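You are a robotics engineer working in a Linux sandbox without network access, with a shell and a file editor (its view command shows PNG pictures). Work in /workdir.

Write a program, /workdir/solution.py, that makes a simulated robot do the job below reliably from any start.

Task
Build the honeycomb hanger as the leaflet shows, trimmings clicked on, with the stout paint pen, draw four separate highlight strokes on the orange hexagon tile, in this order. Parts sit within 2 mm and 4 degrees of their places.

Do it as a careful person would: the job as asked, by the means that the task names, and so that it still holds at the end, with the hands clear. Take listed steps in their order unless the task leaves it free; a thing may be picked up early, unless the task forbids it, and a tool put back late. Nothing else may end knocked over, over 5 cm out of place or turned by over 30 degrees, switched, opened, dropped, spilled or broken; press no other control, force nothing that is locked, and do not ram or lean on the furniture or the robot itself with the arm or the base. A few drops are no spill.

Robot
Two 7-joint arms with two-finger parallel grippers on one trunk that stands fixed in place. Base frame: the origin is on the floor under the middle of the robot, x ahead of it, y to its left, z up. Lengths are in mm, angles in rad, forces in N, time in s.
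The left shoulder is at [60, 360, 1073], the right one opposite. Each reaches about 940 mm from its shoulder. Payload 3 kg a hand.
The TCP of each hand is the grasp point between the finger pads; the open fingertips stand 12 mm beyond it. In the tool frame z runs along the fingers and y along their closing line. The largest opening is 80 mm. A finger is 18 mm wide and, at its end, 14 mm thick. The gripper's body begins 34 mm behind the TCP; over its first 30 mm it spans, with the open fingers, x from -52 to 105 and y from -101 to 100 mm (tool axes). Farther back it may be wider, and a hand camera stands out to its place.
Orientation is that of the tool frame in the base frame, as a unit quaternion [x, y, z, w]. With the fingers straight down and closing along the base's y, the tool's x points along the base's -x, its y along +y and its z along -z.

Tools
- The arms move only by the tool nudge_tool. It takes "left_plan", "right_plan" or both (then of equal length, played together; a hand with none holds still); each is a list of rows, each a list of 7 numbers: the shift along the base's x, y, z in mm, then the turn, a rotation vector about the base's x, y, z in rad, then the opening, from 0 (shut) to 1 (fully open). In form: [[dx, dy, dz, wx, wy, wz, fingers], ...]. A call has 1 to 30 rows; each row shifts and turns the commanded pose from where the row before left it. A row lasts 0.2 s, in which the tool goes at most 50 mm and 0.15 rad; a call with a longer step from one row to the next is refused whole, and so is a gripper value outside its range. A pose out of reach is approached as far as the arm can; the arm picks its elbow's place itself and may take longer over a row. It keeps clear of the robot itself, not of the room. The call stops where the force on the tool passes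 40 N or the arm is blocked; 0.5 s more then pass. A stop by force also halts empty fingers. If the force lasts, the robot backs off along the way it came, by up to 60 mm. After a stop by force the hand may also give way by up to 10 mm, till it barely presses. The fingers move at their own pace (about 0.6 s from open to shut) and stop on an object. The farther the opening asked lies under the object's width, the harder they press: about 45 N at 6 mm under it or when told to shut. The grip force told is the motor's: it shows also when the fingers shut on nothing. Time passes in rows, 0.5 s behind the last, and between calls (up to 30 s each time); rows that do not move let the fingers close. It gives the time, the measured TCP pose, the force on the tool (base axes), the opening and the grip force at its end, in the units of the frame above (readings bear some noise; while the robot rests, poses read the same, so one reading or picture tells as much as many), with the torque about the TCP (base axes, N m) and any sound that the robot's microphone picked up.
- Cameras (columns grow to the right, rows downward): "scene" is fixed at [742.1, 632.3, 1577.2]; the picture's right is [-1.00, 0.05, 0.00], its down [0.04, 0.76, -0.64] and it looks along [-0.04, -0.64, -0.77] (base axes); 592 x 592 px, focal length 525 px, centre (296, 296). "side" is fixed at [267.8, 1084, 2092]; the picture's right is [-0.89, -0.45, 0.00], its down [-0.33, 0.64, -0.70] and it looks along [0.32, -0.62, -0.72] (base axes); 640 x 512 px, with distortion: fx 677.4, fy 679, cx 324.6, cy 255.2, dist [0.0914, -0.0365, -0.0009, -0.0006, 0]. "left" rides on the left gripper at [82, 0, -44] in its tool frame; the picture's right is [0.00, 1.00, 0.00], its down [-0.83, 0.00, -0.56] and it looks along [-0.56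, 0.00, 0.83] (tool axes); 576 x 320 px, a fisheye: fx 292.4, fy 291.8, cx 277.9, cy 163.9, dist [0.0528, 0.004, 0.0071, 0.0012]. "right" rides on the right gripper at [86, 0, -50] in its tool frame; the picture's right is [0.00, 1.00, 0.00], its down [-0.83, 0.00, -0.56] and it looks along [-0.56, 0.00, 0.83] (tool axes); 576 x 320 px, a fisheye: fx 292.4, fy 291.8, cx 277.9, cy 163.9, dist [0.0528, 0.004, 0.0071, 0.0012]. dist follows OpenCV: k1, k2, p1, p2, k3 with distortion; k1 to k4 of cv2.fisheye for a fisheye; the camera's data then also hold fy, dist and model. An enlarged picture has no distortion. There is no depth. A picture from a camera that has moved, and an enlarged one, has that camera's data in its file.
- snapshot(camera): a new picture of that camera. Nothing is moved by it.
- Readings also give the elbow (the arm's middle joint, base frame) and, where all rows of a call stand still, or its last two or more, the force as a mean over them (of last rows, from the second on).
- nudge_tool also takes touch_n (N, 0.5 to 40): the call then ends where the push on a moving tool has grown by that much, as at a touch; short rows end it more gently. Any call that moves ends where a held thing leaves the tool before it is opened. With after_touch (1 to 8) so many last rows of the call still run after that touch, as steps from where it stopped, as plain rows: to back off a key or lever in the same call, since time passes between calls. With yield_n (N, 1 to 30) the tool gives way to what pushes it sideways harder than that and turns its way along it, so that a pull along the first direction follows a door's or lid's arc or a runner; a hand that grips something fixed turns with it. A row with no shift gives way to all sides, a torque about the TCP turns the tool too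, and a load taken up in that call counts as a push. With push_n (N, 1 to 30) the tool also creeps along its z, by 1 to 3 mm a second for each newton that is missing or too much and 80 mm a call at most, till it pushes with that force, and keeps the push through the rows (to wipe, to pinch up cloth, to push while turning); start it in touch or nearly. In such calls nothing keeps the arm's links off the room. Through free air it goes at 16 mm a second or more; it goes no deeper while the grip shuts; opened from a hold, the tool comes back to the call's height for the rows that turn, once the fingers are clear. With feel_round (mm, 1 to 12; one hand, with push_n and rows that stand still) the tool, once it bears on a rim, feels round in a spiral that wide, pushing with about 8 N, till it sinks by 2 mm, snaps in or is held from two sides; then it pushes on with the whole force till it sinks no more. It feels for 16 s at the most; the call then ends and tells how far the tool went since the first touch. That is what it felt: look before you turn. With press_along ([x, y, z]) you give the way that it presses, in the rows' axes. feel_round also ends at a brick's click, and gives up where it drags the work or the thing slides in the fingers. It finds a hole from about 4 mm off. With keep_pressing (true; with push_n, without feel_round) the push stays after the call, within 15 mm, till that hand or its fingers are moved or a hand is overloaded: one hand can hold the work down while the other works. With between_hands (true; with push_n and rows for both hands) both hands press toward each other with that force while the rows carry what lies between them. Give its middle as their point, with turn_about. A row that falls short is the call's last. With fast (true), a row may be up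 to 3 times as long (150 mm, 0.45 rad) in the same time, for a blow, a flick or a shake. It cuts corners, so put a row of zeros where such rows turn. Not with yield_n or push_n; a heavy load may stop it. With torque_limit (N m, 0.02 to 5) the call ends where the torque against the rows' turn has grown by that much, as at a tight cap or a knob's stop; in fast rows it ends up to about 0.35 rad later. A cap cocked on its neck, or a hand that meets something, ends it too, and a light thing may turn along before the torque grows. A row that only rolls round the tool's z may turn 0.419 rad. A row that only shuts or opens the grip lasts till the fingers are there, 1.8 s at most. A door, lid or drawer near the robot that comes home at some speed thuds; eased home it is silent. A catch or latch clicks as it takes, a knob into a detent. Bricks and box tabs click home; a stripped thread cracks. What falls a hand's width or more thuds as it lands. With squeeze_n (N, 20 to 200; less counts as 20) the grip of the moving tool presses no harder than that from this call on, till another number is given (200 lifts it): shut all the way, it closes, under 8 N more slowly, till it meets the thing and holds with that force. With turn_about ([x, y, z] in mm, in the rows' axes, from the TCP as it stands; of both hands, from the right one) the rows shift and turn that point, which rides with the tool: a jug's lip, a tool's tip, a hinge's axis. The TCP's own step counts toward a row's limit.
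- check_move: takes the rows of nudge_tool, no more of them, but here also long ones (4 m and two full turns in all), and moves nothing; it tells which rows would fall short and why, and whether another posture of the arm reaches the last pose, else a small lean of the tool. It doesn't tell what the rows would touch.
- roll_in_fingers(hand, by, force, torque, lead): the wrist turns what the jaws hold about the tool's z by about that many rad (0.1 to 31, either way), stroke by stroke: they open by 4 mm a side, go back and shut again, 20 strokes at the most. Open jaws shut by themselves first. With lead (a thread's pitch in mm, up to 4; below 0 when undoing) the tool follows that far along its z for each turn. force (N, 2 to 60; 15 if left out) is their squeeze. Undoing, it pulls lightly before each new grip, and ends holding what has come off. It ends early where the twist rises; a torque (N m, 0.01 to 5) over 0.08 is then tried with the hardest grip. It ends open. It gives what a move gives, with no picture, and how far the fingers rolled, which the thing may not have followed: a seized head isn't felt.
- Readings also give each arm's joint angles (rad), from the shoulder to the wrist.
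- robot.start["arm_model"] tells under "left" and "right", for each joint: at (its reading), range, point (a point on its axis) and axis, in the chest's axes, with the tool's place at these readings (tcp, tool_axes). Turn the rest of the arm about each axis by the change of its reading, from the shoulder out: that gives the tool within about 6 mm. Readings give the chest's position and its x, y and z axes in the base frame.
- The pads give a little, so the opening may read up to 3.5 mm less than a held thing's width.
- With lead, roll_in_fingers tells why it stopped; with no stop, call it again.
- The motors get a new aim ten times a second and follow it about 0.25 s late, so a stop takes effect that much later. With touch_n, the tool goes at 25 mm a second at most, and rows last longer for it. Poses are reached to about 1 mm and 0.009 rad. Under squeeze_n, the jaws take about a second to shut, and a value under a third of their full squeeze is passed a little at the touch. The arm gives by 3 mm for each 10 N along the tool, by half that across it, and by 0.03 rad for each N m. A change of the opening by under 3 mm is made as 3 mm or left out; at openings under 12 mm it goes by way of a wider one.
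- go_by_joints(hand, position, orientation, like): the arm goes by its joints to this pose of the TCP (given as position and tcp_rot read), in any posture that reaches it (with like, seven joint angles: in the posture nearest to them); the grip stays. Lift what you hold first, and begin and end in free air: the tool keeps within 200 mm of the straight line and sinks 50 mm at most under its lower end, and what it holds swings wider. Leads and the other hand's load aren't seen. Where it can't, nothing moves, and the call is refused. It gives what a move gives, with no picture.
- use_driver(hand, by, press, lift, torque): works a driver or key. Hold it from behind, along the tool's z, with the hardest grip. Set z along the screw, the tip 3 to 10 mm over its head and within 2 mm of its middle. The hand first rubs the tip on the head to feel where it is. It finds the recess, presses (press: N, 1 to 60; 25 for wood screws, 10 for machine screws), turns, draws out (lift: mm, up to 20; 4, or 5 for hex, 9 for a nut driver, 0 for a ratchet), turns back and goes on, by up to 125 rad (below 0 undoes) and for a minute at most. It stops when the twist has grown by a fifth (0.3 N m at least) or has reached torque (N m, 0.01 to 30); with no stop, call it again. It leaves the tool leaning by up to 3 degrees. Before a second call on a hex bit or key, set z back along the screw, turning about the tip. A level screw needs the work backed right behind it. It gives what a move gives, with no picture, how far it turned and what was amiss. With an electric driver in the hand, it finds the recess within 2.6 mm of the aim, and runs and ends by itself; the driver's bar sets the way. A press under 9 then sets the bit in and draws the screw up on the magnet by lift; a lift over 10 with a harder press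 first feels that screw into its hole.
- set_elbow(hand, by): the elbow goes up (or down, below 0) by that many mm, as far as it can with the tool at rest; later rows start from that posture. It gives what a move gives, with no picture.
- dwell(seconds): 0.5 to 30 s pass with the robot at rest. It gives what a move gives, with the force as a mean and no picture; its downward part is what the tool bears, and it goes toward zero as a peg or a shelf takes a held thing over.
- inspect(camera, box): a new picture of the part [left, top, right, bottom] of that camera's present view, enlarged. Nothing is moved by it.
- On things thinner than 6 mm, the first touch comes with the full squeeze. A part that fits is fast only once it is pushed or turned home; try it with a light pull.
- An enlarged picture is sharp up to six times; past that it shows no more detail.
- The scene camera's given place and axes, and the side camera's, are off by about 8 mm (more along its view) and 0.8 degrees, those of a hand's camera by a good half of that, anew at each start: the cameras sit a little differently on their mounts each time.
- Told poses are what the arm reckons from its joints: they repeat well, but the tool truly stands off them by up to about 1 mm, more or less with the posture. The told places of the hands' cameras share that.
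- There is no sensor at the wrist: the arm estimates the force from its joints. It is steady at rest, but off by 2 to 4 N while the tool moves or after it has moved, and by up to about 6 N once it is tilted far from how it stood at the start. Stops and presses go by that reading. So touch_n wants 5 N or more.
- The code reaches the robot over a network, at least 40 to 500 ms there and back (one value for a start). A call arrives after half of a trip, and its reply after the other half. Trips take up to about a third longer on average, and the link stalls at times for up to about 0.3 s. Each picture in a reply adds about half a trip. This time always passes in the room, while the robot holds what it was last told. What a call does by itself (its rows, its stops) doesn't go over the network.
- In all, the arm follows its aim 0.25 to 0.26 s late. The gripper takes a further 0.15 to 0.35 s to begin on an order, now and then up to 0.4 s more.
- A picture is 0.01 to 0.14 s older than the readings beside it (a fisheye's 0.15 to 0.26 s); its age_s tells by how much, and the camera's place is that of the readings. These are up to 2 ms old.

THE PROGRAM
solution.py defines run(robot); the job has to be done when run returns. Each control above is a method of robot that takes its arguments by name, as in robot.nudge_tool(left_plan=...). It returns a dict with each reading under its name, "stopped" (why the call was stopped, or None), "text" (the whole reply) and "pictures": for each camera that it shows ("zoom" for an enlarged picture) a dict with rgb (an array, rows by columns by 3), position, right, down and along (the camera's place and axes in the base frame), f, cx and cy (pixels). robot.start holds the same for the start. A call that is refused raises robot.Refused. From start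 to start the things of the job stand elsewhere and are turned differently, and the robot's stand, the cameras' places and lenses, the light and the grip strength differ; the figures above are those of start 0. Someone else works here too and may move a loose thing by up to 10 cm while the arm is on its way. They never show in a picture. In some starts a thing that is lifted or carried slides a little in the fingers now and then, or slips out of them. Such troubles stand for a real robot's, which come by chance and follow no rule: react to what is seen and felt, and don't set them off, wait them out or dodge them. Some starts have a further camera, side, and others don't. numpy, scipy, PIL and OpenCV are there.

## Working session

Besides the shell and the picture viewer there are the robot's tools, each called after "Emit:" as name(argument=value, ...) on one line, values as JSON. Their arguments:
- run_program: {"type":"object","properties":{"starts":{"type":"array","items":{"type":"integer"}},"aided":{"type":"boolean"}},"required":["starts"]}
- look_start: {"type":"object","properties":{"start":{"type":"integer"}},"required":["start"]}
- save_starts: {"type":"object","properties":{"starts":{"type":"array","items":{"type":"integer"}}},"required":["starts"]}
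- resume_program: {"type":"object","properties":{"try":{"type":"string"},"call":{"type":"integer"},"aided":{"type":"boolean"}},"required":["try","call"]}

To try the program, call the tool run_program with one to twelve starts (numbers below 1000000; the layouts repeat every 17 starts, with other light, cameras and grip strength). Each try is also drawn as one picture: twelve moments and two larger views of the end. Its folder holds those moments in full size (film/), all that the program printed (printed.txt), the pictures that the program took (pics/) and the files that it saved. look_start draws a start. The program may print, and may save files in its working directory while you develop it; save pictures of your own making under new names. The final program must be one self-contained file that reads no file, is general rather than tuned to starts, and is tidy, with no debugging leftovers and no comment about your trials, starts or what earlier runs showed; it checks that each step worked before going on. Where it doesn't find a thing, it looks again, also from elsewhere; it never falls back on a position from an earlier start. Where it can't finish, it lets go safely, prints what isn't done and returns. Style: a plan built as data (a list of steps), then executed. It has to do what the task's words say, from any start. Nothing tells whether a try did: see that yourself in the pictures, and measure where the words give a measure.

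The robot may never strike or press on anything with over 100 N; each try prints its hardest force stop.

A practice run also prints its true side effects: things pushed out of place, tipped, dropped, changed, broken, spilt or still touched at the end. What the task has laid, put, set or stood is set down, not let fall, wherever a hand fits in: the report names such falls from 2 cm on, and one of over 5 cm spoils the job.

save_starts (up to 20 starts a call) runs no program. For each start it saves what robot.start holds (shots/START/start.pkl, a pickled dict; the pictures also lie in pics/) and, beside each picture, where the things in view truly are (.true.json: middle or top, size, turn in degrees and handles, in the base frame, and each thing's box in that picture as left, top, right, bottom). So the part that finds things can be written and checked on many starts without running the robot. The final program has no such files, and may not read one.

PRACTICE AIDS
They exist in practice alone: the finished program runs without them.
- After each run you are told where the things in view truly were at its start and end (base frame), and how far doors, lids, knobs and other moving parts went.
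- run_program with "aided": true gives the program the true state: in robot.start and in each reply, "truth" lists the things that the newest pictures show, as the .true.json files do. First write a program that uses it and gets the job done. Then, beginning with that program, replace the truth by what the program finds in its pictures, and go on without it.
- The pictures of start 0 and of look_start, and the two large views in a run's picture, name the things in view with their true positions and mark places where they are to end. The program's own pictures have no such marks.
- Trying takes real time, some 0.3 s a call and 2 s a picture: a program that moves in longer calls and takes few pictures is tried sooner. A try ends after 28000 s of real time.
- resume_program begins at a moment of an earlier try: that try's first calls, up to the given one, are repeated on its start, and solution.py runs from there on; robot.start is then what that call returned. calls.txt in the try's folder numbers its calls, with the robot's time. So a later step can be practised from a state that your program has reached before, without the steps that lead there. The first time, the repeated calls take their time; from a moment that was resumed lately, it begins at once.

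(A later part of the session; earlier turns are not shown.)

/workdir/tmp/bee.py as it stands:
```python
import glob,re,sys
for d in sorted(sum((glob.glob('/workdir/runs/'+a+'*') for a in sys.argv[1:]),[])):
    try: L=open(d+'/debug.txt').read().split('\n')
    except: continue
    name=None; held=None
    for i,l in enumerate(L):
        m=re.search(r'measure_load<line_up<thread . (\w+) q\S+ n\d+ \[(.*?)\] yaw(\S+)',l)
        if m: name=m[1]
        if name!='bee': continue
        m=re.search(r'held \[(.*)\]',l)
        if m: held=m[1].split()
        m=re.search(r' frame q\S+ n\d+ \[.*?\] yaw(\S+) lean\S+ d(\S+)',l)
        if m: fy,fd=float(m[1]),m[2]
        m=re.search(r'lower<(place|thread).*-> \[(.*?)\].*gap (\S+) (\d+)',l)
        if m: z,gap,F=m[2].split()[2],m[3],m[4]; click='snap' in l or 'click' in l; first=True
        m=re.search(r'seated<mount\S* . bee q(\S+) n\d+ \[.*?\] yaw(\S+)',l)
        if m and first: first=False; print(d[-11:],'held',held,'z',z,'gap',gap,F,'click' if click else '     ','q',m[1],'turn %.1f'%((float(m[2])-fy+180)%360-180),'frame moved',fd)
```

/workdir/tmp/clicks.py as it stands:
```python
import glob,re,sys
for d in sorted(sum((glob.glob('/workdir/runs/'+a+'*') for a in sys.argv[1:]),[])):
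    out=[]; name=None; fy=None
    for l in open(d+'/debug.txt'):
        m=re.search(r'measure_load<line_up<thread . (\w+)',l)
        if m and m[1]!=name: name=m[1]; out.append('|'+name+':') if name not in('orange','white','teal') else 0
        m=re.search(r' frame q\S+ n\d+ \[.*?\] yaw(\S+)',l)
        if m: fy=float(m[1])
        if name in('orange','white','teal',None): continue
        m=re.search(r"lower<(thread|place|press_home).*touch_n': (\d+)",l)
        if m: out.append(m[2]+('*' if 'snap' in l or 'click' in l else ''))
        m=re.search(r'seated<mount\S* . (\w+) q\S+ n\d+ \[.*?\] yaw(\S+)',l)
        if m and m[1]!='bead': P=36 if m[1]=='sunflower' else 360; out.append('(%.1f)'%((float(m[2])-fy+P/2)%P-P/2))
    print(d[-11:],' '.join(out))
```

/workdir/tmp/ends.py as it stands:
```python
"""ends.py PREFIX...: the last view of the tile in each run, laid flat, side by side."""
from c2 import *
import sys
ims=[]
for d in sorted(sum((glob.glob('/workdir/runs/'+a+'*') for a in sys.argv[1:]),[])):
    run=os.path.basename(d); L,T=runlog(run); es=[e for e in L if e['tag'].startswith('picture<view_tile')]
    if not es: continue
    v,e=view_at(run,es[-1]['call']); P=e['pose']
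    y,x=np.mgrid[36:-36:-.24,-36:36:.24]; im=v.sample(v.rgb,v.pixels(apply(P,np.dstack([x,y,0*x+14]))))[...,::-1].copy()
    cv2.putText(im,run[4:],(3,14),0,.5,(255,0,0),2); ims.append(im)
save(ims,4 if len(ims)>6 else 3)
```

Emit:
run_program(starts=[68,69,70,71,72,73,74,75,77,78,79,80])

```text
start 68: the program ran to its end; ended at 561 s after 328 calls; force stops 0; side effects: none; picture: runs/043_start68/film.png
truly, at the start (base frame, mm): honeycomb frame middle [775.0, 27.0, 753.0], turned -138.0 degrees; teal hexagon tile middle [808.0, -455.0, 747.0], turned 72.0 degrees; orange hexagon tile middle [672.0, 268.0, 747.0], turned -52.0 degrees; white hexagon tile middle [856.0, 298.0, 747.0], turned -22.0 degrees; red bead middle [839.0, 191.0, 747.0], turned 76.0 degrees; small sunflower middle [808.0, -161.0, 747.0], turned -71.0 degrees; gingham bow middle [929.0, -320.0, 748.0], turned 37.0 degrees; resin bee middle [736.0, 346.0, 747.0], turned 31.0 degrees; stout paint pen middle [820.0, -327.0, 811.0], turned -101.0 degrees; pen stand middle [819.0, -327.0, 763.0], turned -101.0 degrees
truly, at the end (base frame, mm): honeycomb frame middle [696.0, -31.0, 753.0], turned -126.0 degrees; teal hexagon tile middle [715.0, 29.0, 753.0], turned 55.0 degrees; orange hexagon tile middle [652.0, 0.0, 753.0], turned -125.0 degrees; white hexagon tile middle [646.0, -67.0, 753.0], turned -5.0 degrees; red bead middle [671.0, -13.0, 767.0], turned 71.0 degrees; small sunflower middle [646.0, -67.0, 768.0], turned -53.0 degrees; gingham bow middle [707.0, -38.0, 768.0], turned -126.0 degrees; resin bee middle [715.0, 28.0, 768.0], turned -123.0 degrees; stout paint pen middle [818.0, -326.0, 812.0], turned -116.0 degrees
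@328 done

start 69: the program ran to its end; ended at 475 s after 295 calls; force stops 0; side effects: none; picture: runs/043_start69/film.png
truly, at the start (base frame, mm): honeycomb frame middle [743.0, 27.0, 753.0], turned -82.0 degrees; teal hexagon tile middle [648.0, -302.0, 747.0], turned 93.0 degrees; orange hexagon tile middle [692.0, 266.0, 747.0], turned 164.0 degrees; white hexagon tile middle [761.0, 362.0, 747.0], turned 64.0 degrees; red bead middle [718.0, 190.0, 747.0], turned -65.0 degrees; small sunflower middle [790.0, -200.0, 747.0], turned 29.0 degrees; gingham bow middle [702.0, -134.0, 748.0], turned 16.0 degrees; resin bee middle [823.0, 241.0, 747.0], turned 120.0 degrees; stout paint pen middle [816.0, -307.0, 811.0], turned -78.0 degrees; pen stand middle [816.0, -308.0, 763.0], turned -78.0 degrees
truly, at the end (base frame, mm): honeycomb frame middle [701.0, 22.0, 753.0], turned -82.0 degrees; teal hexagon tile middle [674.0, 77.0, 753.0], turned 98.0 degrees; orange hexagon tile middle [649.0, 13.0, 753.0], turned -81.0 degrees; white hexagon tile middle [692.0, -40.0, 753.0], turned 39.0 degrees; red bead middle [671.0, 17.0, 767.0], turned -68.0 degrees; small sunflower middle [691.0, -40.0, 768.0], turned 62.0 degrees; gingham bow middle [715.0, 23.0, 768.0], turned -81.0 degrees; resin bee middle [674.0, 77.0, 768.0], turned -81.0 degrees; stout paint pen middle [817.0, -307.0, 812.0], turned -83.0 degrees
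@219 draw stroke 1: the pen has slid in the fingers
@295 done

start 70: the program ran to its end; ended at 499 s after 277 calls; force stops 0; side effects: none; picture: runs/043_start70/film.png
truly, at the start (base frame, mm): honeycomb frame middle [819.0, -61.0, 753.0], turned -97.0 degrees; teal hexagon tile middle [620.0, -8.0, 747.0], turned -45.0 degrees; orange hexagon tile middle [753.0, 400.0, 747.0], turned -147.0 degrees; white hexagon tile middle [601.0, 146.0, 747.0], turned -109.0 degrees; red bead middle [762.0, 266.0, 747.0], turned -141.0 degrees; small sunflower middle [697.0, 207.0, 747.0], turned -112.0 degrees; gingham bow middle [658.0, -138.0, 748.0], turned 22.0 degrees; resin bee middle [682.0, 296.0, 747.0], turned -14.0 degrees; stout paint pen middle [781.0, -257.0, 811.0], turned -129.0 degrees; pen stand middle [780.0, -257.0, 763.0], turned -129.0 degrees
truly, at the end (base frame, mm): honeycomb frame middle [730.0, 57.0, 753.0], turned -98.0 degrees; teal hexagon tile middle [719.0, 118.0, 753.0], turned -38.0 degrees; orange hexagon tile middle [678.0, 63.0, 753.0], turned -98.0 degrees; white hexagon tile middle [704.0, 1.0, 753.0], turned -97.0 degrees; red bead middle [700.0, 61.0, 767.0], turned -134.0 degrees; small sunflower middle [704.0, 1.0, 768.0], turned -133.0 degrees; gingham bow middle [744.0, 55.0, 768.0], turned -97.0 degrees; resin bee middle [719.0, 118.0, 768.0], turned -98.0 degrees; stout paint pen middle [782.0, -256.0, 812.0], turned -134.0 degrees
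@277 done

start 71: the program ran to its end; ended at 575 s after 287 calls; force stops 0; side effects: none; picture: runs/043_start71/film.png
truly, at the start (base frame, mm): honeycomb frame middle [822.0, -57.0, 753.0], turned -84.0 degrees; teal hexagon tile middle [762.0, -263.0, 747.0], turned 76.0 degrees; orange hexagon tile middle [682.0, 139.0, 747.0], turned -151.0 degrees; white hexagon tile middle [893.0, 158.0, 747.0], turned 109.0 degrees; red bead middle [630.0, -46.0, 747.0], turned 42.0 degrees; small sunflower middle [658.0, -259.0, 747.0], turned 66.0 degrees; gingham bow middle [849.0, -272.0, 748.0], turned 86.0 degrees; resin bee middle [644.0, -139.0, 747.0], turned 62.0 degrees; stout paint pen middle [822.0, -380.0, 811.0], turned -103.0 degrees
truly, at the end (base frame, mm): honeycomb frame middle [746.0, -84.0, 753.0], turned -95.0 degrees; teal hexagon tile middle [732.0, -23.0, 753.0], turned 85.0 degrees; orange hexagon tile middle [693.0, -79.0, 753.0], turned -95.0 degrees; white hexagon tile middle [722.0, -141.0, 753.0], turned 85.0 degrees; red bead middle [715.0, -81.0, 767.0], turned 21.0 degrees; small sunflower middle [722.0, -141.0, 768.0], turned 84.0 degrees; gingham bow middle [760.0, -85.0, 768.0], turned -95.0 degrees; resin bee middle [732.0, -23.0, 768.0], turned -95.0 degrees; stout paint pen middle [823.0, -380.0, 812.0], turned -103.0 degrees
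@59 lay the white tile into the frame: the fingers do not get down to the white tile
@287 done

start 72: the program ran to its end; ended at 506 s after 297 calls; force stops 0; side effects: none; picture: runs/043_start72/film.png
truly, at the start (base frame, mm): honeycomb frame middle [781.0, 107.0, 753.0], turned -2.0 degrees; teal hexagon tile middle [713.0, -60.0, 747.0], turned 51.0 degrees; orange hexagon tile middle [911.0, 321.0, 747.0], turned -70.0 degrees; white hexagon tile middle [725.0, 315.0, 747.0], turned -73.0 degrees; red bead middle [772.0, 498.0, 747.0], turned 178.0 degrees; small sunflower middle [862.0, -81.0, 747.0], turned -36.0 degrees; gingham bow middle [618.0, -61.0, 748.0], turned 0.0 degrees; resin bee middle [805.0, 359.0, 747.0], turned -53.0 degrees; stout paint pen middle [697.0, -262.0, 811.0], turned -109.0 degrees; pen stand middle [696.0, -262.0, 763.0], turned -109.0 degrees
truly, at the end (base frame, mm): honeycomb frame middle [731.0, 137.0, 753.0], turned -3.0 degrees; teal hexagon tile middle [672.0, 120.0, 753.0], turned 57.0 degrees; orange hexagon tile middle [729.0, 84.0, 753.0], turned -2.0 degrees; white hexagon tile middle [789.0, 115.0, 753.0], turned -63.0 degrees; red bead middle [730.0, 106.0, 767.0], turned 137.0 degrees; small sunflower middle [789.0, 115.0, 768.0], turned -39.0 degrees; gingham bow middle [732.0, 150.0, 768.0], turned -1.0 degrees; resin bee middle [672.0, 120.0, 768.0], turned -2.0 degrees; stout paint pen middle [697.0, -261.0, 812.0], turned -124.0 degrees; pen stand middle [696.0, -262.0, 763.0], turned -109.0 degrees
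truly, parts that move: top drawer tower drawer slides from 0 (shut) to 304 (open) mm: 0 at the start, 0 to 0 on the way, 0 at the end
@297 done

start 73: the program ran to its end; ended at 608 s after 329 calls; force stops 0; side effects: none; picture: runs/043_start73/film.png
truly, at the start (base frame, mm): honeycomb frame middle [821.0, -96.0, 753.0], turned -94.0 degrees; teal hexagon tile middle [703.0, -341.0, 747.0], turned -89.0 degrees; orange hexagon tile middle [774.0, 300.0, 747.0], turned 7.0 degrees; white hexagon tile middle [789.0, 80.0, 747.0], turned -27.0 degrees; red bead middle [858.0, 156.0, 747.0], turned -45.0 degrees; small sunflower middle [642.0, -170.0, 747.0], turned -40.0 degrees; gingham bow middle [650.0, -82.0, 748.0], turned 139.0 degrees; resin bee middle [631.0, 45.0, 747.0], turned -144.0 degrees; stout paint pen middle [866.0, -355.0, 811.0], turned -128.0 degrees
truly, at the end (base frame, mm): honeycomb frame middle [714.0, -23.0, 753.0], turned -94.0 degrees; teal hexagon tile middle [700.0, 37.0, 753.0], turned -95.0 degrees; orange hexagon tile middle [662.0, -20.0, 753.0], turned -94.0 degrees; white hexagon tile middle [692.0, -80.0, 753.0], turned -34.0 degrees; red bead middle [684.0, -21.0, 767.0], turned -59.0 degrees; small sunflower middle [691.0, -80.0, 768.0], turned -22.0 degrees; gingham bow middle [728.0, -24.0, 768.0], turned -95.0 degrees; resin bee middle [700.0, 37.0, 768.0], turned -94.0 degrees; stout paint pen middle [866.0, -356.0, 812.0], turned -123.0 degrees
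@66 lay the orange tile into the frame: the left hand did not get there (stopped in row 9 (left hand): the held thing left the tool; the commanded pose is now the measured on
@68 the orange tile fell
@329 done

start 74: the program ran to its end; ended at 569 s after 341 calls; force stops 0; side effects: none; picture: runs/043_start74/film.png
truly, at the start (base frame, mm): honeycomb frame middle [828.0, 84.0, 753.0], turned -83.0 degrees; teal hexagon tile middle [674.0, 3.0, 747.0], turned -180.0 degrees; orange hexagon tile middle [852.0, 272.0, 747.0], turned -73.0 degrees; white hexagon tile middle [635.0, 110.0, 747.0], turned -138.0 degrees; red bead middle [762.0, 275.0, 747.0], turned 2.0 degrees; small sunflower middle [757.0, -235.0, 747.0], turned 142.0 degrees; gingham bow middle [686.0, -96.0, 748.0], turned 62.0 degrees; resin bee middle [924.0, 377.0, 747.0], turned -63.0 degrees; stout paint pen middle [787.0, -325.0, 811.0], turned -127.0 degrees; pen stand middle [786.0, -326.0, 763.0], turned -127.0 degrees
truly, at the end (base frame, mm): honeycomb frame middle [687.0, 163.0, 753.0], turned -83.0 degrees; teal hexagon tile middle [662.0, 219.0, 753.0], turned 157.0 degrees; orange hexagon tile middle [635.0, 156.0, 753.0], turned -83.0 degrees; white hexagon tile middle [675.0, 102.0, 753.0], turned -83.0 degrees; red bead middle [657.0, 159.0, 767.0], turned -1.0 degrees; small sunflower middle [676.0, 102.0, 768.0], turned 170.0 degrees; gingham bow middle [701.0, 165.0, 768.0], turned -82.0 degrees; resin bee middle [661.0, 219.0, 768.0], turned -83.0 degrees; stout paint pen middle [788.0, -325.0, 812.0], turned -127.0 degrees; pen stand middle [786.0, -326.0, 763.0], turned -127.0 degrees
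truly, parts that move: top drawer tower drawer slides from 0 (shut) to 304 (open) mm: 0 at the start, 0 to 0 on the way, 0 at the end
@113 lay the teal tile into the frame: the left hand did not get there (stopped in row 5 (left hand): the held thing left the tool; the commanded pose is now the measured one)
@115 the teal tile fell
@246 click the bow on: the bow does not sit right on its peg
@341 done

start 75: the program ran to its end; ended at 486 s after 276 calls; force stops 0; side effects: none; picture: runs/043_start75/film.png
truly, at the start (base frame, mm): honeycomb frame middle [825.0, 7.0, 753.0], turned 106.0 degrees; teal hexagon tile middle [710.0, -185.0, 747.0], turned -179.0 degrees; orange hexagon tile middle [678.0, 357.0, 747.0], turned 9.0 degrees; white hexagon tile middle [590.0, 174.0, 747.0], turned -35.0 degrees; red bead middle [628.0, 72.0, 747.0], turned 104.0 degrees; small sunflower middle [596.0, -50.0, 747.0], turned -125.0 degrees; gingham bow middle [681.0, -273.0, 748.0], turned 115.0 degrees; resin bee middle [712.0, 222.0, 747.0], turned -131.0 degrees; stout paint pen middle [832.0, -304.0, 811.0], turned -66.0 degrees
truly, at the end (base frame, mm): honeycomb frame middle [695.0, 32.0, 753.0], turned 105.0 degrees; teal hexagon tile middle [728.0, -19.0, 753.0], turned 166.0 degrees; orange hexagon tile middle [746.0, 47.0, 753.0], turned 105.0 degrees; white hexagon tile middle [697.0, 94.0, 753.0], turned -15.0 degrees; red bead middle [724.0, 41.0, 767.0], turned 113.0 degrees; small sunflower middle [697.0, 94.0, 768.0], turned -110.0 degrees; gingham bow middle [682.0, 29.0, 768.0], turned 106.0 degrees; resin bee middle [729.0, -19.0, 768.0], turned 104.0 degrees; stout paint pen middle [832.0, -304.0, 812.0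], turned -81.0 degrees
@276 done

start 77: the program ran to its end; ended at 555 s after 337 calls; force stops 0; side effects: none; picture: runs/043_start77/film.png
truly, at the start (base frame, mm): honeycomb frame middle [734.0, 28.0, 753.0], turned -59.0 degrees; teal hexagon tile middle [851.0, -399.0, 747.0], turned -86.0 degrees; orange hexagon tile middle [608.0, 238.0, 747.0], turned -172.0 degrees; white hexagon tile middle [758.0, 362.0, 747.0], turned 123.0 degrees; red bead middle [740.0, 205.0, 747.0], turned 23.0 degrees; small sunflower middle [617.0, -218.0, 747.0], turned 85.0 degrees; gingham bow middle [922.0, -239.0, 748.0], turned 45.0 degrees; resin bee middle [641.0, 336.0, 747.0], turned -179.0 degrees; stout paint pen middle [748.0, -247.0, 811.0], turned -97.0 degrees; pen stand middle [747.0, -248.0, 763.0], turned -97.0 degrees
truly, at the end (base frame, mm): honeycomb frame middle [685.0, 30.0, 753.0], turned -59.0 degrees; teal hexagon tile middle [638.0, 71.0, 753.0], turned -59.0 degrees; orange hexagon tile middle [640.0, 2.0, 753.0], turned -59.0 degrees; white hexagon tile middle [699.0, -30.0, 753.0], turned 121.0 degrees; red bead middle [659.0, 14.0, 767.0], turned 24.0 degrees; small sunflower middle [700.0, -30.0, 768.0], turned 85.0 degrees; gingham bow middle [697.0, 37.0, 768.0], turned -58.0 degrees; resin bee middle [638.0, 70.0, 768.0], turned -59.0 degrees; stout paint pen middle [746.0, -246.0, 812.0], turned -90.0 degrees; pen stand middle [745.0, -246.0, 763.0], turned -107.0 degrees
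@103 lay the teal tile into the frame: the teal tile slipped out of the fingers
@103 the teal tile fell
@337 done

start 78: the program ran to its end; ended at 634 s after 299 calls; force stops 0; side effects: none; picture: runs/043_start78/film.png
truly, at the start (base frame, mm): honeycomb frame middle [714.0, -54.0, 753.0], turned 123.0 degrees; teal hexagon tile middle [652.0, -351.0, 747.0], turned -162.0 degrees; orange hexagon tile middle [816.0, 358.0, 747.0], turned -153.0 degrees; white hexagon tile middle [793.0, 202.0, 747.0], turned -105.0 degrees; red bead middle [690.0, 214.0, 747.0], turned 160.0 degrees; small sunflower middle [792.0, -305.0, 747.0], turned 104.0 degrees; gingham bow middle [897.0, -87.0, 748.0], turned -17.0 degrees; resin bee middle [677.0, 165.0, 747.0], turned 169.0 degrees; stout paint pen middle [792.0, -377.0, 811.0], turned -94.0 degrees; pen stand middle [791.0, -378.0, 763.0], turned -94.0 degrees
truly, at the end (base frame, mm): honeycomb frame middle [652.0, -10.0, 753.0], turned 123.0 degrees; teal hexagon tile middle [700.0, -49.0, 753.0], turned -177.0 degrees; orange hexagon tile middle [697.0, 19.0, 753.0], turned 123.0 degrees; white hexagon tile middle [636.0, 49.0, 753.0], turned -117.0 degrees; red bead middle [678.0, 6.0, 767.0], turned 163.0 degrees; small sunflower middle [636.0, 49.0, 768.0], turned 122.0 degrees; gingham bow middle [641.0, -18.0, 768.0], turned 123.0 degrees; resin bee middle [700.0, -49.0, 768.0], turned 123.0 degrees; stout paint pen middle [793.0, -377.0, 812.0], turned -99.0 degrees; pen stand middle [791.0, -378.0, 763.0], turned -95.0 degrees
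truly, parts that move: top drawer tower drawer slides from 0 (shut) to 304 (open) mm: 0 at the start, 0 to 0 on the way, 0 at the end
@299 done

start 79: the program ran to its end; ended at 571 s after 338 calls; force stops 0; side effects: none; picture: runs/043_start79/film.png
truly, at the start (base frame, mm): honeycomb frame middle [826.0, 153.0, 753.0], turned -2.0 degrees; teal hexagon tile middle [644.0, -283.0, 747.0], turned 54.0 degrees; orange hexagon tile middle [703.0, 447.0, 747.0], turned -77.0 degrees; white hexagon tile middle [634.0, 100.0, 747.0], turned 72.0 degrees; red bead middle [665.0, 204.0, 747.0], turned -89.0 degrees; small sunflower middle [747.0, 17.0, 747.0], turned 17.0 degrees; gingham bow middle [867.0, -160.0, 748.0], turned 80.0 degrees; resin bee middle [803.0, 300.0, 747.0], turned 95.0 degrees; stout paint pen middle [859.0, -332.0, 811.0], turned -68.0 degrees; pen stand middle [859.0, -333.0, 763.0], turned -68.0 degrees
truly, at the end (base frame, mm): honeycomb frame middle [682.0, -21.0, 753.0], turned -2.0 degrees; teal hexagon tile middle [623.0, -39.0, 753.0], turned 58.0 degrees; orange hexagon tile middle [681.0, -74.0, 753.0], turned -2.0 degrees; white hexagon tile middle [741.0, -42.0, 753.0], turned -2.0 degrees; red bead middle [681.0, -52.0, 767.0], turned 7.0 degrees; small sunflower middle [740.0, -42.0, 768.0], turned 34.0 degrees; gingham bow middle [682.0, -8.0, 768.0], turned -2.0 degrees; resin bee middle [622.0, -38.0, 768.0], turned -2.0 degrees; stout paint pen middle [859.0, -332.0, 812.0], turned -73.0 degrees
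@113 click the red bead on: the left hand did not get there (stopped in row 7 (left hand): the held thing left the tool; the commanded pose is now the measured one)
@114 the red bead fell
@338 done

start 80: the program ran to its end; ended at 501 s after 267 calls; force stops 0; side effects: none; picture: runs/043_start80/film.png
truly, at the start (base frame, mm): honeycomb frame middle [812.0, -81.0, 753.0], turned 14.0 degrees; teal hexagon tile middle [768.0, -273.0, 747.0], turned -173.0 degrees; orange hexagon tile middle [823.0, 304.0, 747.0], turned 94.0 degrees; white hexagon tile middle [805.0, 198.0, 747.0], turned -50.0 degrees; red bead middle [587.0, -93.0, 747.0], turned 28.0 degrees; small sunflower middle [607.0, -159.0, 747.0], turned 164.0 degrees; gingham bow middle [659.0, 147.0, 748.0], turned -93.0 degrees; resin bee middle [610.0, 236.0, 747.0], turned -117.0 degrees; stout paint pen middle [828.0, -373.0, 811.0], turned -55.0 degrees; pen stand middle [827.0, -374.0, 763.0], turned -55.0 degrees
truly, at the end (base frame, mm): honeycomb frame middle [665.0, -3.0, 753.0], turned 15.0 degrees; teal hexagon tile middle [613.0, -36.0, 753.0], turned 135.0 degrees; orange hexagon tile middle [679.0, -54.0, 753.0], turned 15.0 degrees; white hexagon tile middle [726.0, -6.0, 753.0], turned -45.0 degrees; red bead middle [673.0, -33.0, 767.0], turned 44.0 degrees; small sunflower middle [727.0, -6.0, 768.0], turned 159.0 degrees; gingham bow middle [661.0, 10.0, 768.0], turned 15.0 degrees; resin bee middle [613.0, -37.0, 768.0], turned 15.0 degrees; stout paint pen middle [828.0, -372.0, 812.0], turned -35.0 degrees
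@267 done
```

```bash
cd /workdir; python3 tmp/bee.py 043 2>&1 | tail -20; python3 tmp/clicks.py 043 | tail -15; python3 tmp/ends.py 043; grep -n " bee " runs/043_start68/debug.txt | cut -c1-160 | tail -12
```

```text
043_start68 held ['0.58', '-0.41', '15.93'] z 778.4 gap 17.6 39       q 0.97 turn 2.3 frame moved 0.4
043_start69 held ['-0.27', '0.04', '16.11'] z 778.5 gap 17.6 35       q 0.98 turn 0.1 frame moved 1.1
043_start70 held ['0.69', '-0.16', '16.33'] z 778.4 gap 17.4 32       q 0.97 turn -0.4 frame moved 0.9
043_start71 held ['0.13', '-0.14', '16.41'] z 778.6 gap 17.4 40       q 0.98 turn -0.1 frame moved 1.0
043_start72 held ['0.01', '-0.25', '15.54'] z 777.7 gap 17.6 29       q 0.97 turn 0.2 frame moved 0.8
043_start73 held ['0.22', '-0.04', '16.69'] z 778.8 gap 17.5 42       q 0.97 turn 0.3 frame moved 0.9
043_start74 held ['1.21', '-0.1', '14.79'] z 777. gap 17.5 38       q 0.98 turn 0.0 frame moved 0.5
043_start75 held ['0.14', '-0.07', '15.85'] z 778.4 gap 17.4 33       q 0.98 turn -1.4 frame moved 0.7
043_start77 held ['-0.25', '-0.09', '15.61'] z 778. gap 17.4 43       q 0.96 turn -0.2 frame moved 1.0
043_start78 held ['-0.51', '-0.07', '16.6'] z 779. gap 17.5 36       q 0.97 turn 0.2 frame moved 0.6
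043_start79 held ['0.73', '0.04', '16.39'] z 778.3 gap 17.5 42       q 0.97 turn -0.1 frame moved 0.8
043_start80 held ['0.52', '-0.1', '16.25'] z 778.4 gap 17.5 37       q 0.96 turn -0.1 frame moved 1.4
043_start68 |bead: 8 15 32* |sunflower: 8 15* (0.8) |bee: 8 15 (2.3) 32* (2.4) |bow: 8 15 (-0.2) 32* (-0.3)
043_start69 |bead: 8 15* |sunflower: 8 15* (-0.1) |bee: 8 15 (0.1) 32* (0.3) |bow: 8 15 (0.4) 32* (0.4)
043_start70 |bead: 8 15* |sunflower: 8 15 (0.8) 32* (0.8) |bee: 8 8 15 (-0.4) 32* (-0.3) |bow: 8 15 (0.6) 32* (0.6)
043_start71 |bead: 8 15 32* |sunflower: 8 15 (-0.6) 32* (-0.5) |bee: 8 15 (-0.1) 32* (-0.2) |bow: 8 15 (-0.1) 32* (-0.2)
043_start72 |bead: 8 15* |sunflower: 8 15 (-0.6) 32* (-0.5) |bee: 8 15 (0.2) 32* (0.4) |bow: 8 15 (1.2) 32* (1.8)
043_start73 |bead: 8 15 32* |sunflower: 8 15* (0.6) |bee: 8 15 (0.3) 32* (0.3) |bow: 8 15 (-0.7) 32* (-0.9)
043_start74 |bead: 8 15 32* |sunflower: 8 15* (0.5) |bee: 8 15 (0.0) 32* (-0.1) |bow: 8 15 (3.2) 8 15 (0.8) 32* (0.7)
043_start75 |bead: 8 15 32* |sunflower: 8 15 (0.2) 32* (0.2) |bee: 8 8 15 (-1.4) 32* (-1.6) |bow: 8 15 (0.5) 32* (0.5)
043_start77 |bead: 8 15 32* |sunflower: 8 15 (-0.6) 32* (-0.8) |bee: 8 15 (-0.2) 32* (-0.2) |bow: 8 15 (0.3) 32* (1.0)
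043_start78 |bead: 8 15 32* |sunflower: 8 15 (-1.0) 32* (-0.9) |bee: 8 15 (0.2) 32* (0.2) |bow: 8 15 (0.2) 32* (0.1)
043_start79 |bead: 8 15 32* |sunflower: 8 15 (0.1) 32* (0.2) |bee: 8 15 (-0.1) 32* (-0.2) |bow: 8 15 (0.1) 32* (0.2)
043_start80 |bead: 8 15 32* |sunflower: 8 15 (-0.1) 32* (-0.1) |bee: 8 15 (-0.1) 32* (-0.2) |bow: 8 15 (0.4) 32* (0.4)
9:#11 L7 sight<sight_upright<pick_out l bee q0.91 n0 [735.9 345.2 740.3] yaw30.6 lean0.2 d3.5  0.6s
177:#174 L64 sight<take<fetch l bee q0.96 n0 [735.9 345.5 740.8] yaw30.6 lean0.2 d0.6  0.2s
180:#177 L65 sight<take<fetch l bee q0.97 n0 [735.6 345.5 740.8] yaw30.5 lean0.3 d0.3  0.1s
182:#179 L66 measure_load<take_up<_slide_up l bee q0.98 n0 [735.7 345.6 740.8] yaw30.0 lean0.6 d0.1  0.1s
184:#181 L67 measure_load<line_up<thread l bee q0.97 n0 [714.8  29.4 776.8] yaw-133.1 lean0.4 d0.4  0.1s
195:#191 L70 seated<mount<attempt l bee q0.97 n0 [714.6  28.3 762.5] yaw-123.8 lean0.3 d1.1  0.2s
202:#198 L72 seated<mount<attempt l bee q0.98 n0 [715.1  28.6 761.5] yaw-123.5 lean0.4 d1.6  0.2s
```

View /workdir/tmp/a.png

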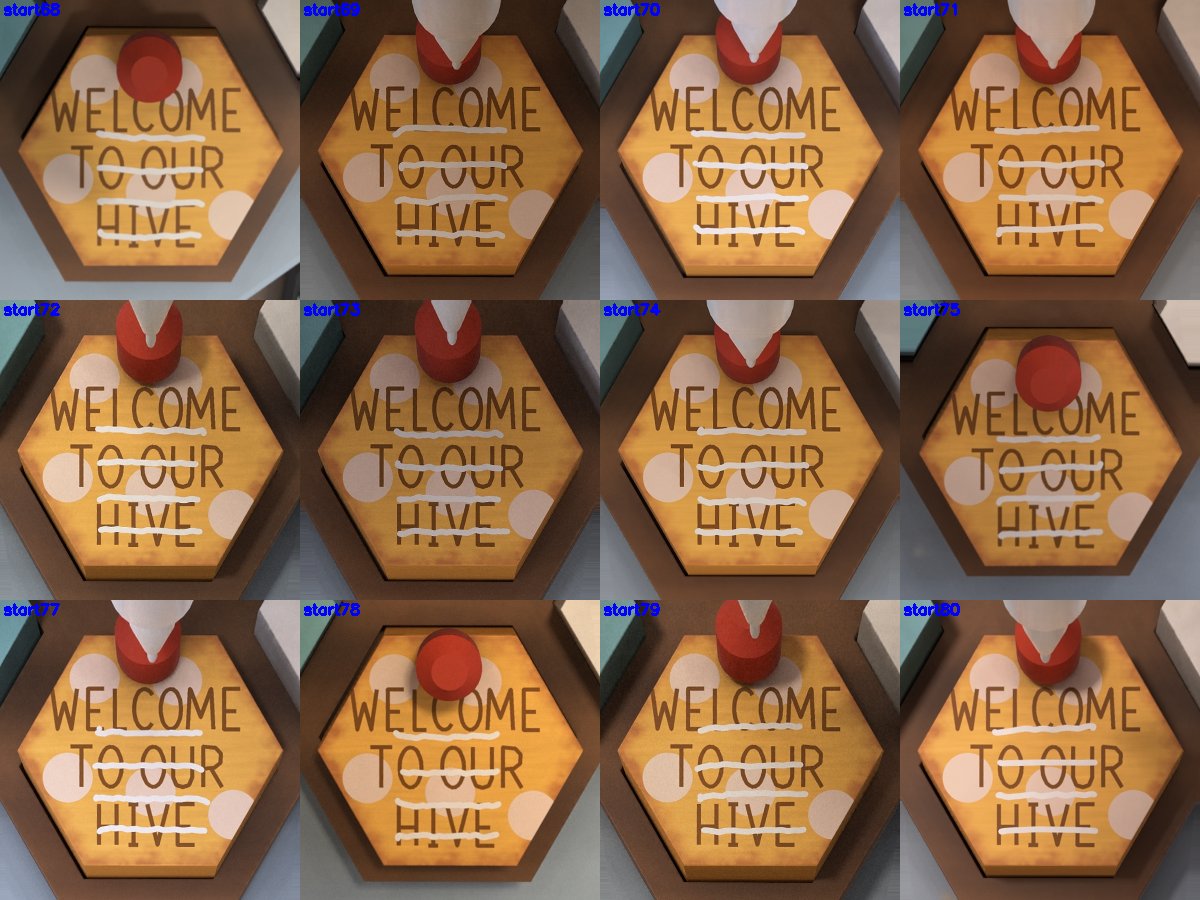

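```bash
cd /workdir && show(){ awk -F'[# ]' -v a=$2 -v b=$3 '/^#/{n=$2} n>=a && n<=b' runs/$1/debug.txt | grep -v "approach miss" | cut -c1-190 | sed 's/stops so far.*//'; }; show 043_start71 52 72; echo; show 043_start69 213 221; echo; grep -n "stand\|pen q" runs/043_start77/debug.txt | cut -c1-170 | head -20
```

```text
#52 L24 sight<sight_frame<seated l frame q0.96 n0 [724.8 -79.6 740.4] yaw-95.3 lean0.2 d0.4  0.1s
#53 L25 seated<mount<attempt l orange q0.99 n0 [690.7 -75.9 746.8] yaw-95.3 lean0.2 d0.7  0.2s
   MOVE white left heading-191 Grip(heading=3.141592653589793, width=55.3, tips=2.5, x=0.0, y=0.0, tilt=-0.6457718232379019, rough=False) lift0 -> [660.    75.   740.45]
#54 t113 travel<take<shift l 3r  -> [690.2 -76.2 914.9] [-35.5   0.1] gap 68.4 0 F [ 0.2 -1.  -1.9]  
#55 t119 travel<take<shift l 27r  -> [893.  159.2 821.8] [169.4 -37.2] gap 68.4 0 F [ 1.  -4.2 -0.1]  
#56 L26 sight<take<shift l white q0.95 n0 [892.3 158.5 740.3] yaw-10.7 lean0.3 d2.1  0.2s
#57 t121 take<shift<_logged_shift l 1r  -> [893.3 157.2 790.4] [169.4 -37.2] gap 68.4 0 F [ 1.  -4.4  1.6]  
#58 t122 take<shift<_logged_shift l 1r  -> [891.5 158.9 786. ] [169.4 -36.7] gap 68.4 0 F [ 0.3 -3.4  0.2]  
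#59 t124 take<shift<_logged_shift l 9r {'touch_n': 10} -> [891.4 160.  755.3] [169.5 -36.8] gap 68.4 0 F [ 1.1 -3.2  2.7]  
lay the white tile into the frame: the fingers do not get down to the white tile
#60 t128 clear_hands<attempt<run l 11r  -> [891.4 159.5 912.3] [169.5 -36.7] gap 68.4 0 F [ 1.3 -3.2 -0.1]  
#61 t129 clear_hands<attempt<run l 1r  -> [892.7 159.1 915.1] [169.4 -37. ] gap 68.4 0 F [ 1.1 -4.  -0.6]  
   MOVE white left heading-191 Grip(heading=3.141592653589793, width=55.3, tips=2.5, x=0.0, y=0.0, tilt=-0.6457718232379019, rough=False) lift0 -> [660.    75.   740.45]
#62 t133 travel<take<shift l 6r  -> [892.7 158.5 822.8] [169.4 -37. ] gap 68.4 0 F [ 1.5 -4.   0.5]  
#63 L27 sight<take<shift l white q0.96 n0 [892.6 158.3 740.4] yaw-10.7 lean0.4 d0.4  0.2s
#64 t135 take<shift<_logged_shift l 1r  -> [892.9 158.  790.7] [169.4 -37.2] gap 68.4 0 F [ 1.2 -1.7  1. ]  
#65 t138 take<shift<_logged_shift l 9r {'touch_n': 10} -> [892.4 158.5 757.5] [169.4 -37. ] gap 68.4 0 F [ 2.1 -2.2  0.2]  
#66 L28 sight<take<shift l white q1.00 n0 [892.7 158.4 740.5] yaw-10.8 lean0.1 d0.2  0.1s
#67 t141 grip<take<shift l 5r  -> [892.4 158.1 758. ] [169.1 -37. ] gap 54.6 40 F [ 1.7 -2.   0.3]  
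#68 t145 shift<_logged_shift<make_way l 18r  -> [659.5  74.9 757.8] [169.2 -37.1] gap 54.6 40 F [ 0.9 -2.6  0.5]  
#69 t146 shift<_logged_shift<make_way l 2r  -> [659.6  74.9 757.8] [169.1 -37. ] gap 54.6 40 F [ 0.9 -2.6  0.4]  
#70 t149 grip<let_go<shift l 5r  -> [659.6  74.9 757.8] [169.1 -37. ] gap 68.6 0 F [ 0.8 -2.5  0.3]  
#71 t151 let_go<shift<_logged_shift l 6r  -> [659.4  74.4 822.1] [169.1 -37. ] gap 68.6 0 F [-0.2 -3.6 -0.2]  
#72 L29 sight<shift<_logged_shift l white q1.00 n0 [659.7  74.6 740.5] yaw-10.5 lean0.4 d0.6  0.3s

#213 t344 take<fetch_pen<draw r 9r {'touch_n': 10} -> [ 816.1 -306.4  853.4] [52.2 -0.1] gap 29.2 0 F [ 0.4  0.  -0.5]  
#214 L78 sight<take<fetch_pen r pen q0.96 n0 [ 816.  -307.1  749.8] yaw12.4 lean0.1 d0.8  0.1s
#215 t346 grip<take<fetch_pen r 5r  -> [ 816.1 -306.4  853.3] [52.2 -0.1] gap 15.1 36 F [ 0.4  0.  -0.6]  
#216 L79 measure_load<take_up<_slide_up r pen q0.95 n0 [ 816.3 -307.3  749.8] yaw12.4 lean0.4 d0.3  0.1s
#217 t349 fetch_pen<draw<attempt r 7r  -> [ 815.6 -306.6  904.9] [52.2 -0.1] gap 13.7 36 F [ 0.3  1.2 -0.6]  
#218 t350 settle_grip<gone<check_load r 3r  -> [ 815.6 -306.6  904.9] [52.2 -0.1] gap 13.7 35 F [ 0.3  1.2 -0.5]  
#219 L80 measure_load<check_pen<fetch_pen r pen q0.47 n0 [ 815.1 -308.4  801.5] yaw12.4 lean0.5 d1.1  0.1s
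#219 L80 measure_load<check_pen<fetch_pen r pen q0.49 n0 [ 815.  -308.5  801.5] yaw12.4 lean0.7 d1.3  0.1s
#219 L80 measure_load<check_pen<fetch_pen r pen q0.62 n0 [ 813.4 -310.1  780.8] yaw12.4 lean1.3 d11.2  0.1s
#219 L80 measure_load<check_pen<fetch_pen r pen q0.89 n0 [ 815.4 -307.6  775. ] yaw12.4 lean0.7 d6.4  0.1s
draw stroke 1: the pen has slid in the fingers
#220 t352 carry<return_pen<set_down r 6r  -> [ 818.4 -305.7  942.1] [52.2 -0.8] gap 13.7 35 F [ 1.3  0.2 -0.7]  
#221 L81 measure_load<return_pen<set_down r pen q0.83 n0 [ 816.9 -307.7  811.3] yaw12.4 lean0.3 d1.0  0.1s

15:#20 L13 sight<sight_upright<pick_out r stand q0.87 n0 [ 747.  -247.2  740. ] yaw-7.3 lean0.4 d6.3  0.4s
16:#21 L14 sight_stowed_pen<sight_upright<pick_out r pen q0.97 n0 [ 745.9 -246.5  750.4] yaw-7.3 lean0.2 d2.0  0.1s
213:   MOVE stand right heading53 Grip(heading=1.0471975511965976, width=15.8, tips=101.0, x=0.0, y=0.0, tilt=0.0, rough=False) lift0 -> [ 686.41 -120.98  739.95]
216:#210 L77 sight<take<shift r stand q0.97 n0 [ 747.7 -246.5  740. ] yaw-7.5 lean0.3 d1.0  0.2s
219:#213 L78 sight<take<shift r stand q0.98 n0 [ 747.8 -246.4  739.8] yaw-7.5 lean0.1 d0.2  0.1s
225:#219 L79 sight<shift<_logged_shift r stand q0.97 n0 [ 688.2 -122.8  740.3] yaw-21.5 lean0.2 d1.2  0.6s
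270:#262 L92 sight<take<fetch_pen r pen q0.86 n0 [ 687.3 -124.6  749.5] yaw-21.5 lean0.2 d2.9  0.1s
273:#265 L93 sight<take<fetch_pen r pen q0.88 n0 [ 687.6 -124.5  749.2] yaw-21.5 lean0.1 d0.4  0.1s
275:#267 L94 measure_load<take_up<_slide_up r pen q0.88 n0 [ 688.2 -124.8  749.1] yaw-21.5 lean0.2 d0.6  0.1s
277:#269 L95 measure_load<check_pen<fetch_pen r pen q0.86 n0 [ 687.3 -124.4  800.3] yaw-21.5 lean0.4 d0.6  0.1s
279:#271 L96 measure_load<check_pen<fetch_pen r pen q0.84 n0 [632.2  -0.3 795.5] yaw-48.8 lean0.6 d0.2  0.1s
281:#273 L97 measure_load<check_pen<view_tile r pen q0.85 n0 [645.3   6.1 782.9] yaw-48.8 lean0.7 d0.2  0.1s
292:#283 L100 measure_load<check_pen<view_tile r pen q0.86 n0 [644.8   6.6 783.6] yaw-48.8 lean0.5 d0.7  0.1s
303:#293 L103 measure_load<check_pen<view_tile r pen q0.85 n0 [644.5   6.1 783.9] yaw-48.8 lean0.4 d0.4  0.1s
314:#303 L106 measure_load<check_pen<view_tile r pen q0.84 n0 [645.2   5.3 783.1] yaw-48.8 lean0.2 d0.3  0.1s
325:#313 L109 measure_load<check_pen<view_tile r pen q0.85 n0 [646.    5.9 783.7] yaw-48.8 lean0.4 d0.4  0.1s
329:#317 L112 measure_load<return_pen<attempt r pen q0.87 n0 [ 688.6 -122.8  812.7] yaw-21.3 lean0.4 d0.4  0.1s
330:#318 L113 sight<return_pen<attempt r stand q1.00 n0 [ 688.1 -123.2  740.2] yaw-21.6 lean0.1 d0.4  0.2s
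338:#325 L114 sight<return_pen<attempt r pen q0.88 n0 [ 689.8 -124.1  749.4] yaw-21.5 lean0.2 d1.3  0.1s
339:   MOVE stand right heading58 Grip(heading=1.3962634015954636, width=15.8, tips=101.0, x=0.0, y=0.0, tilt=0.0, rough=False) lift0 -> [ 747.02 -247.17  739.95]
```

```bash
cd /workdir; cp -r dev dev_backup_043; rm -rf runs/00* runs/01[1-9]* 2>/dev/null; du -sh runs
```

```text
5.9G	runs
```

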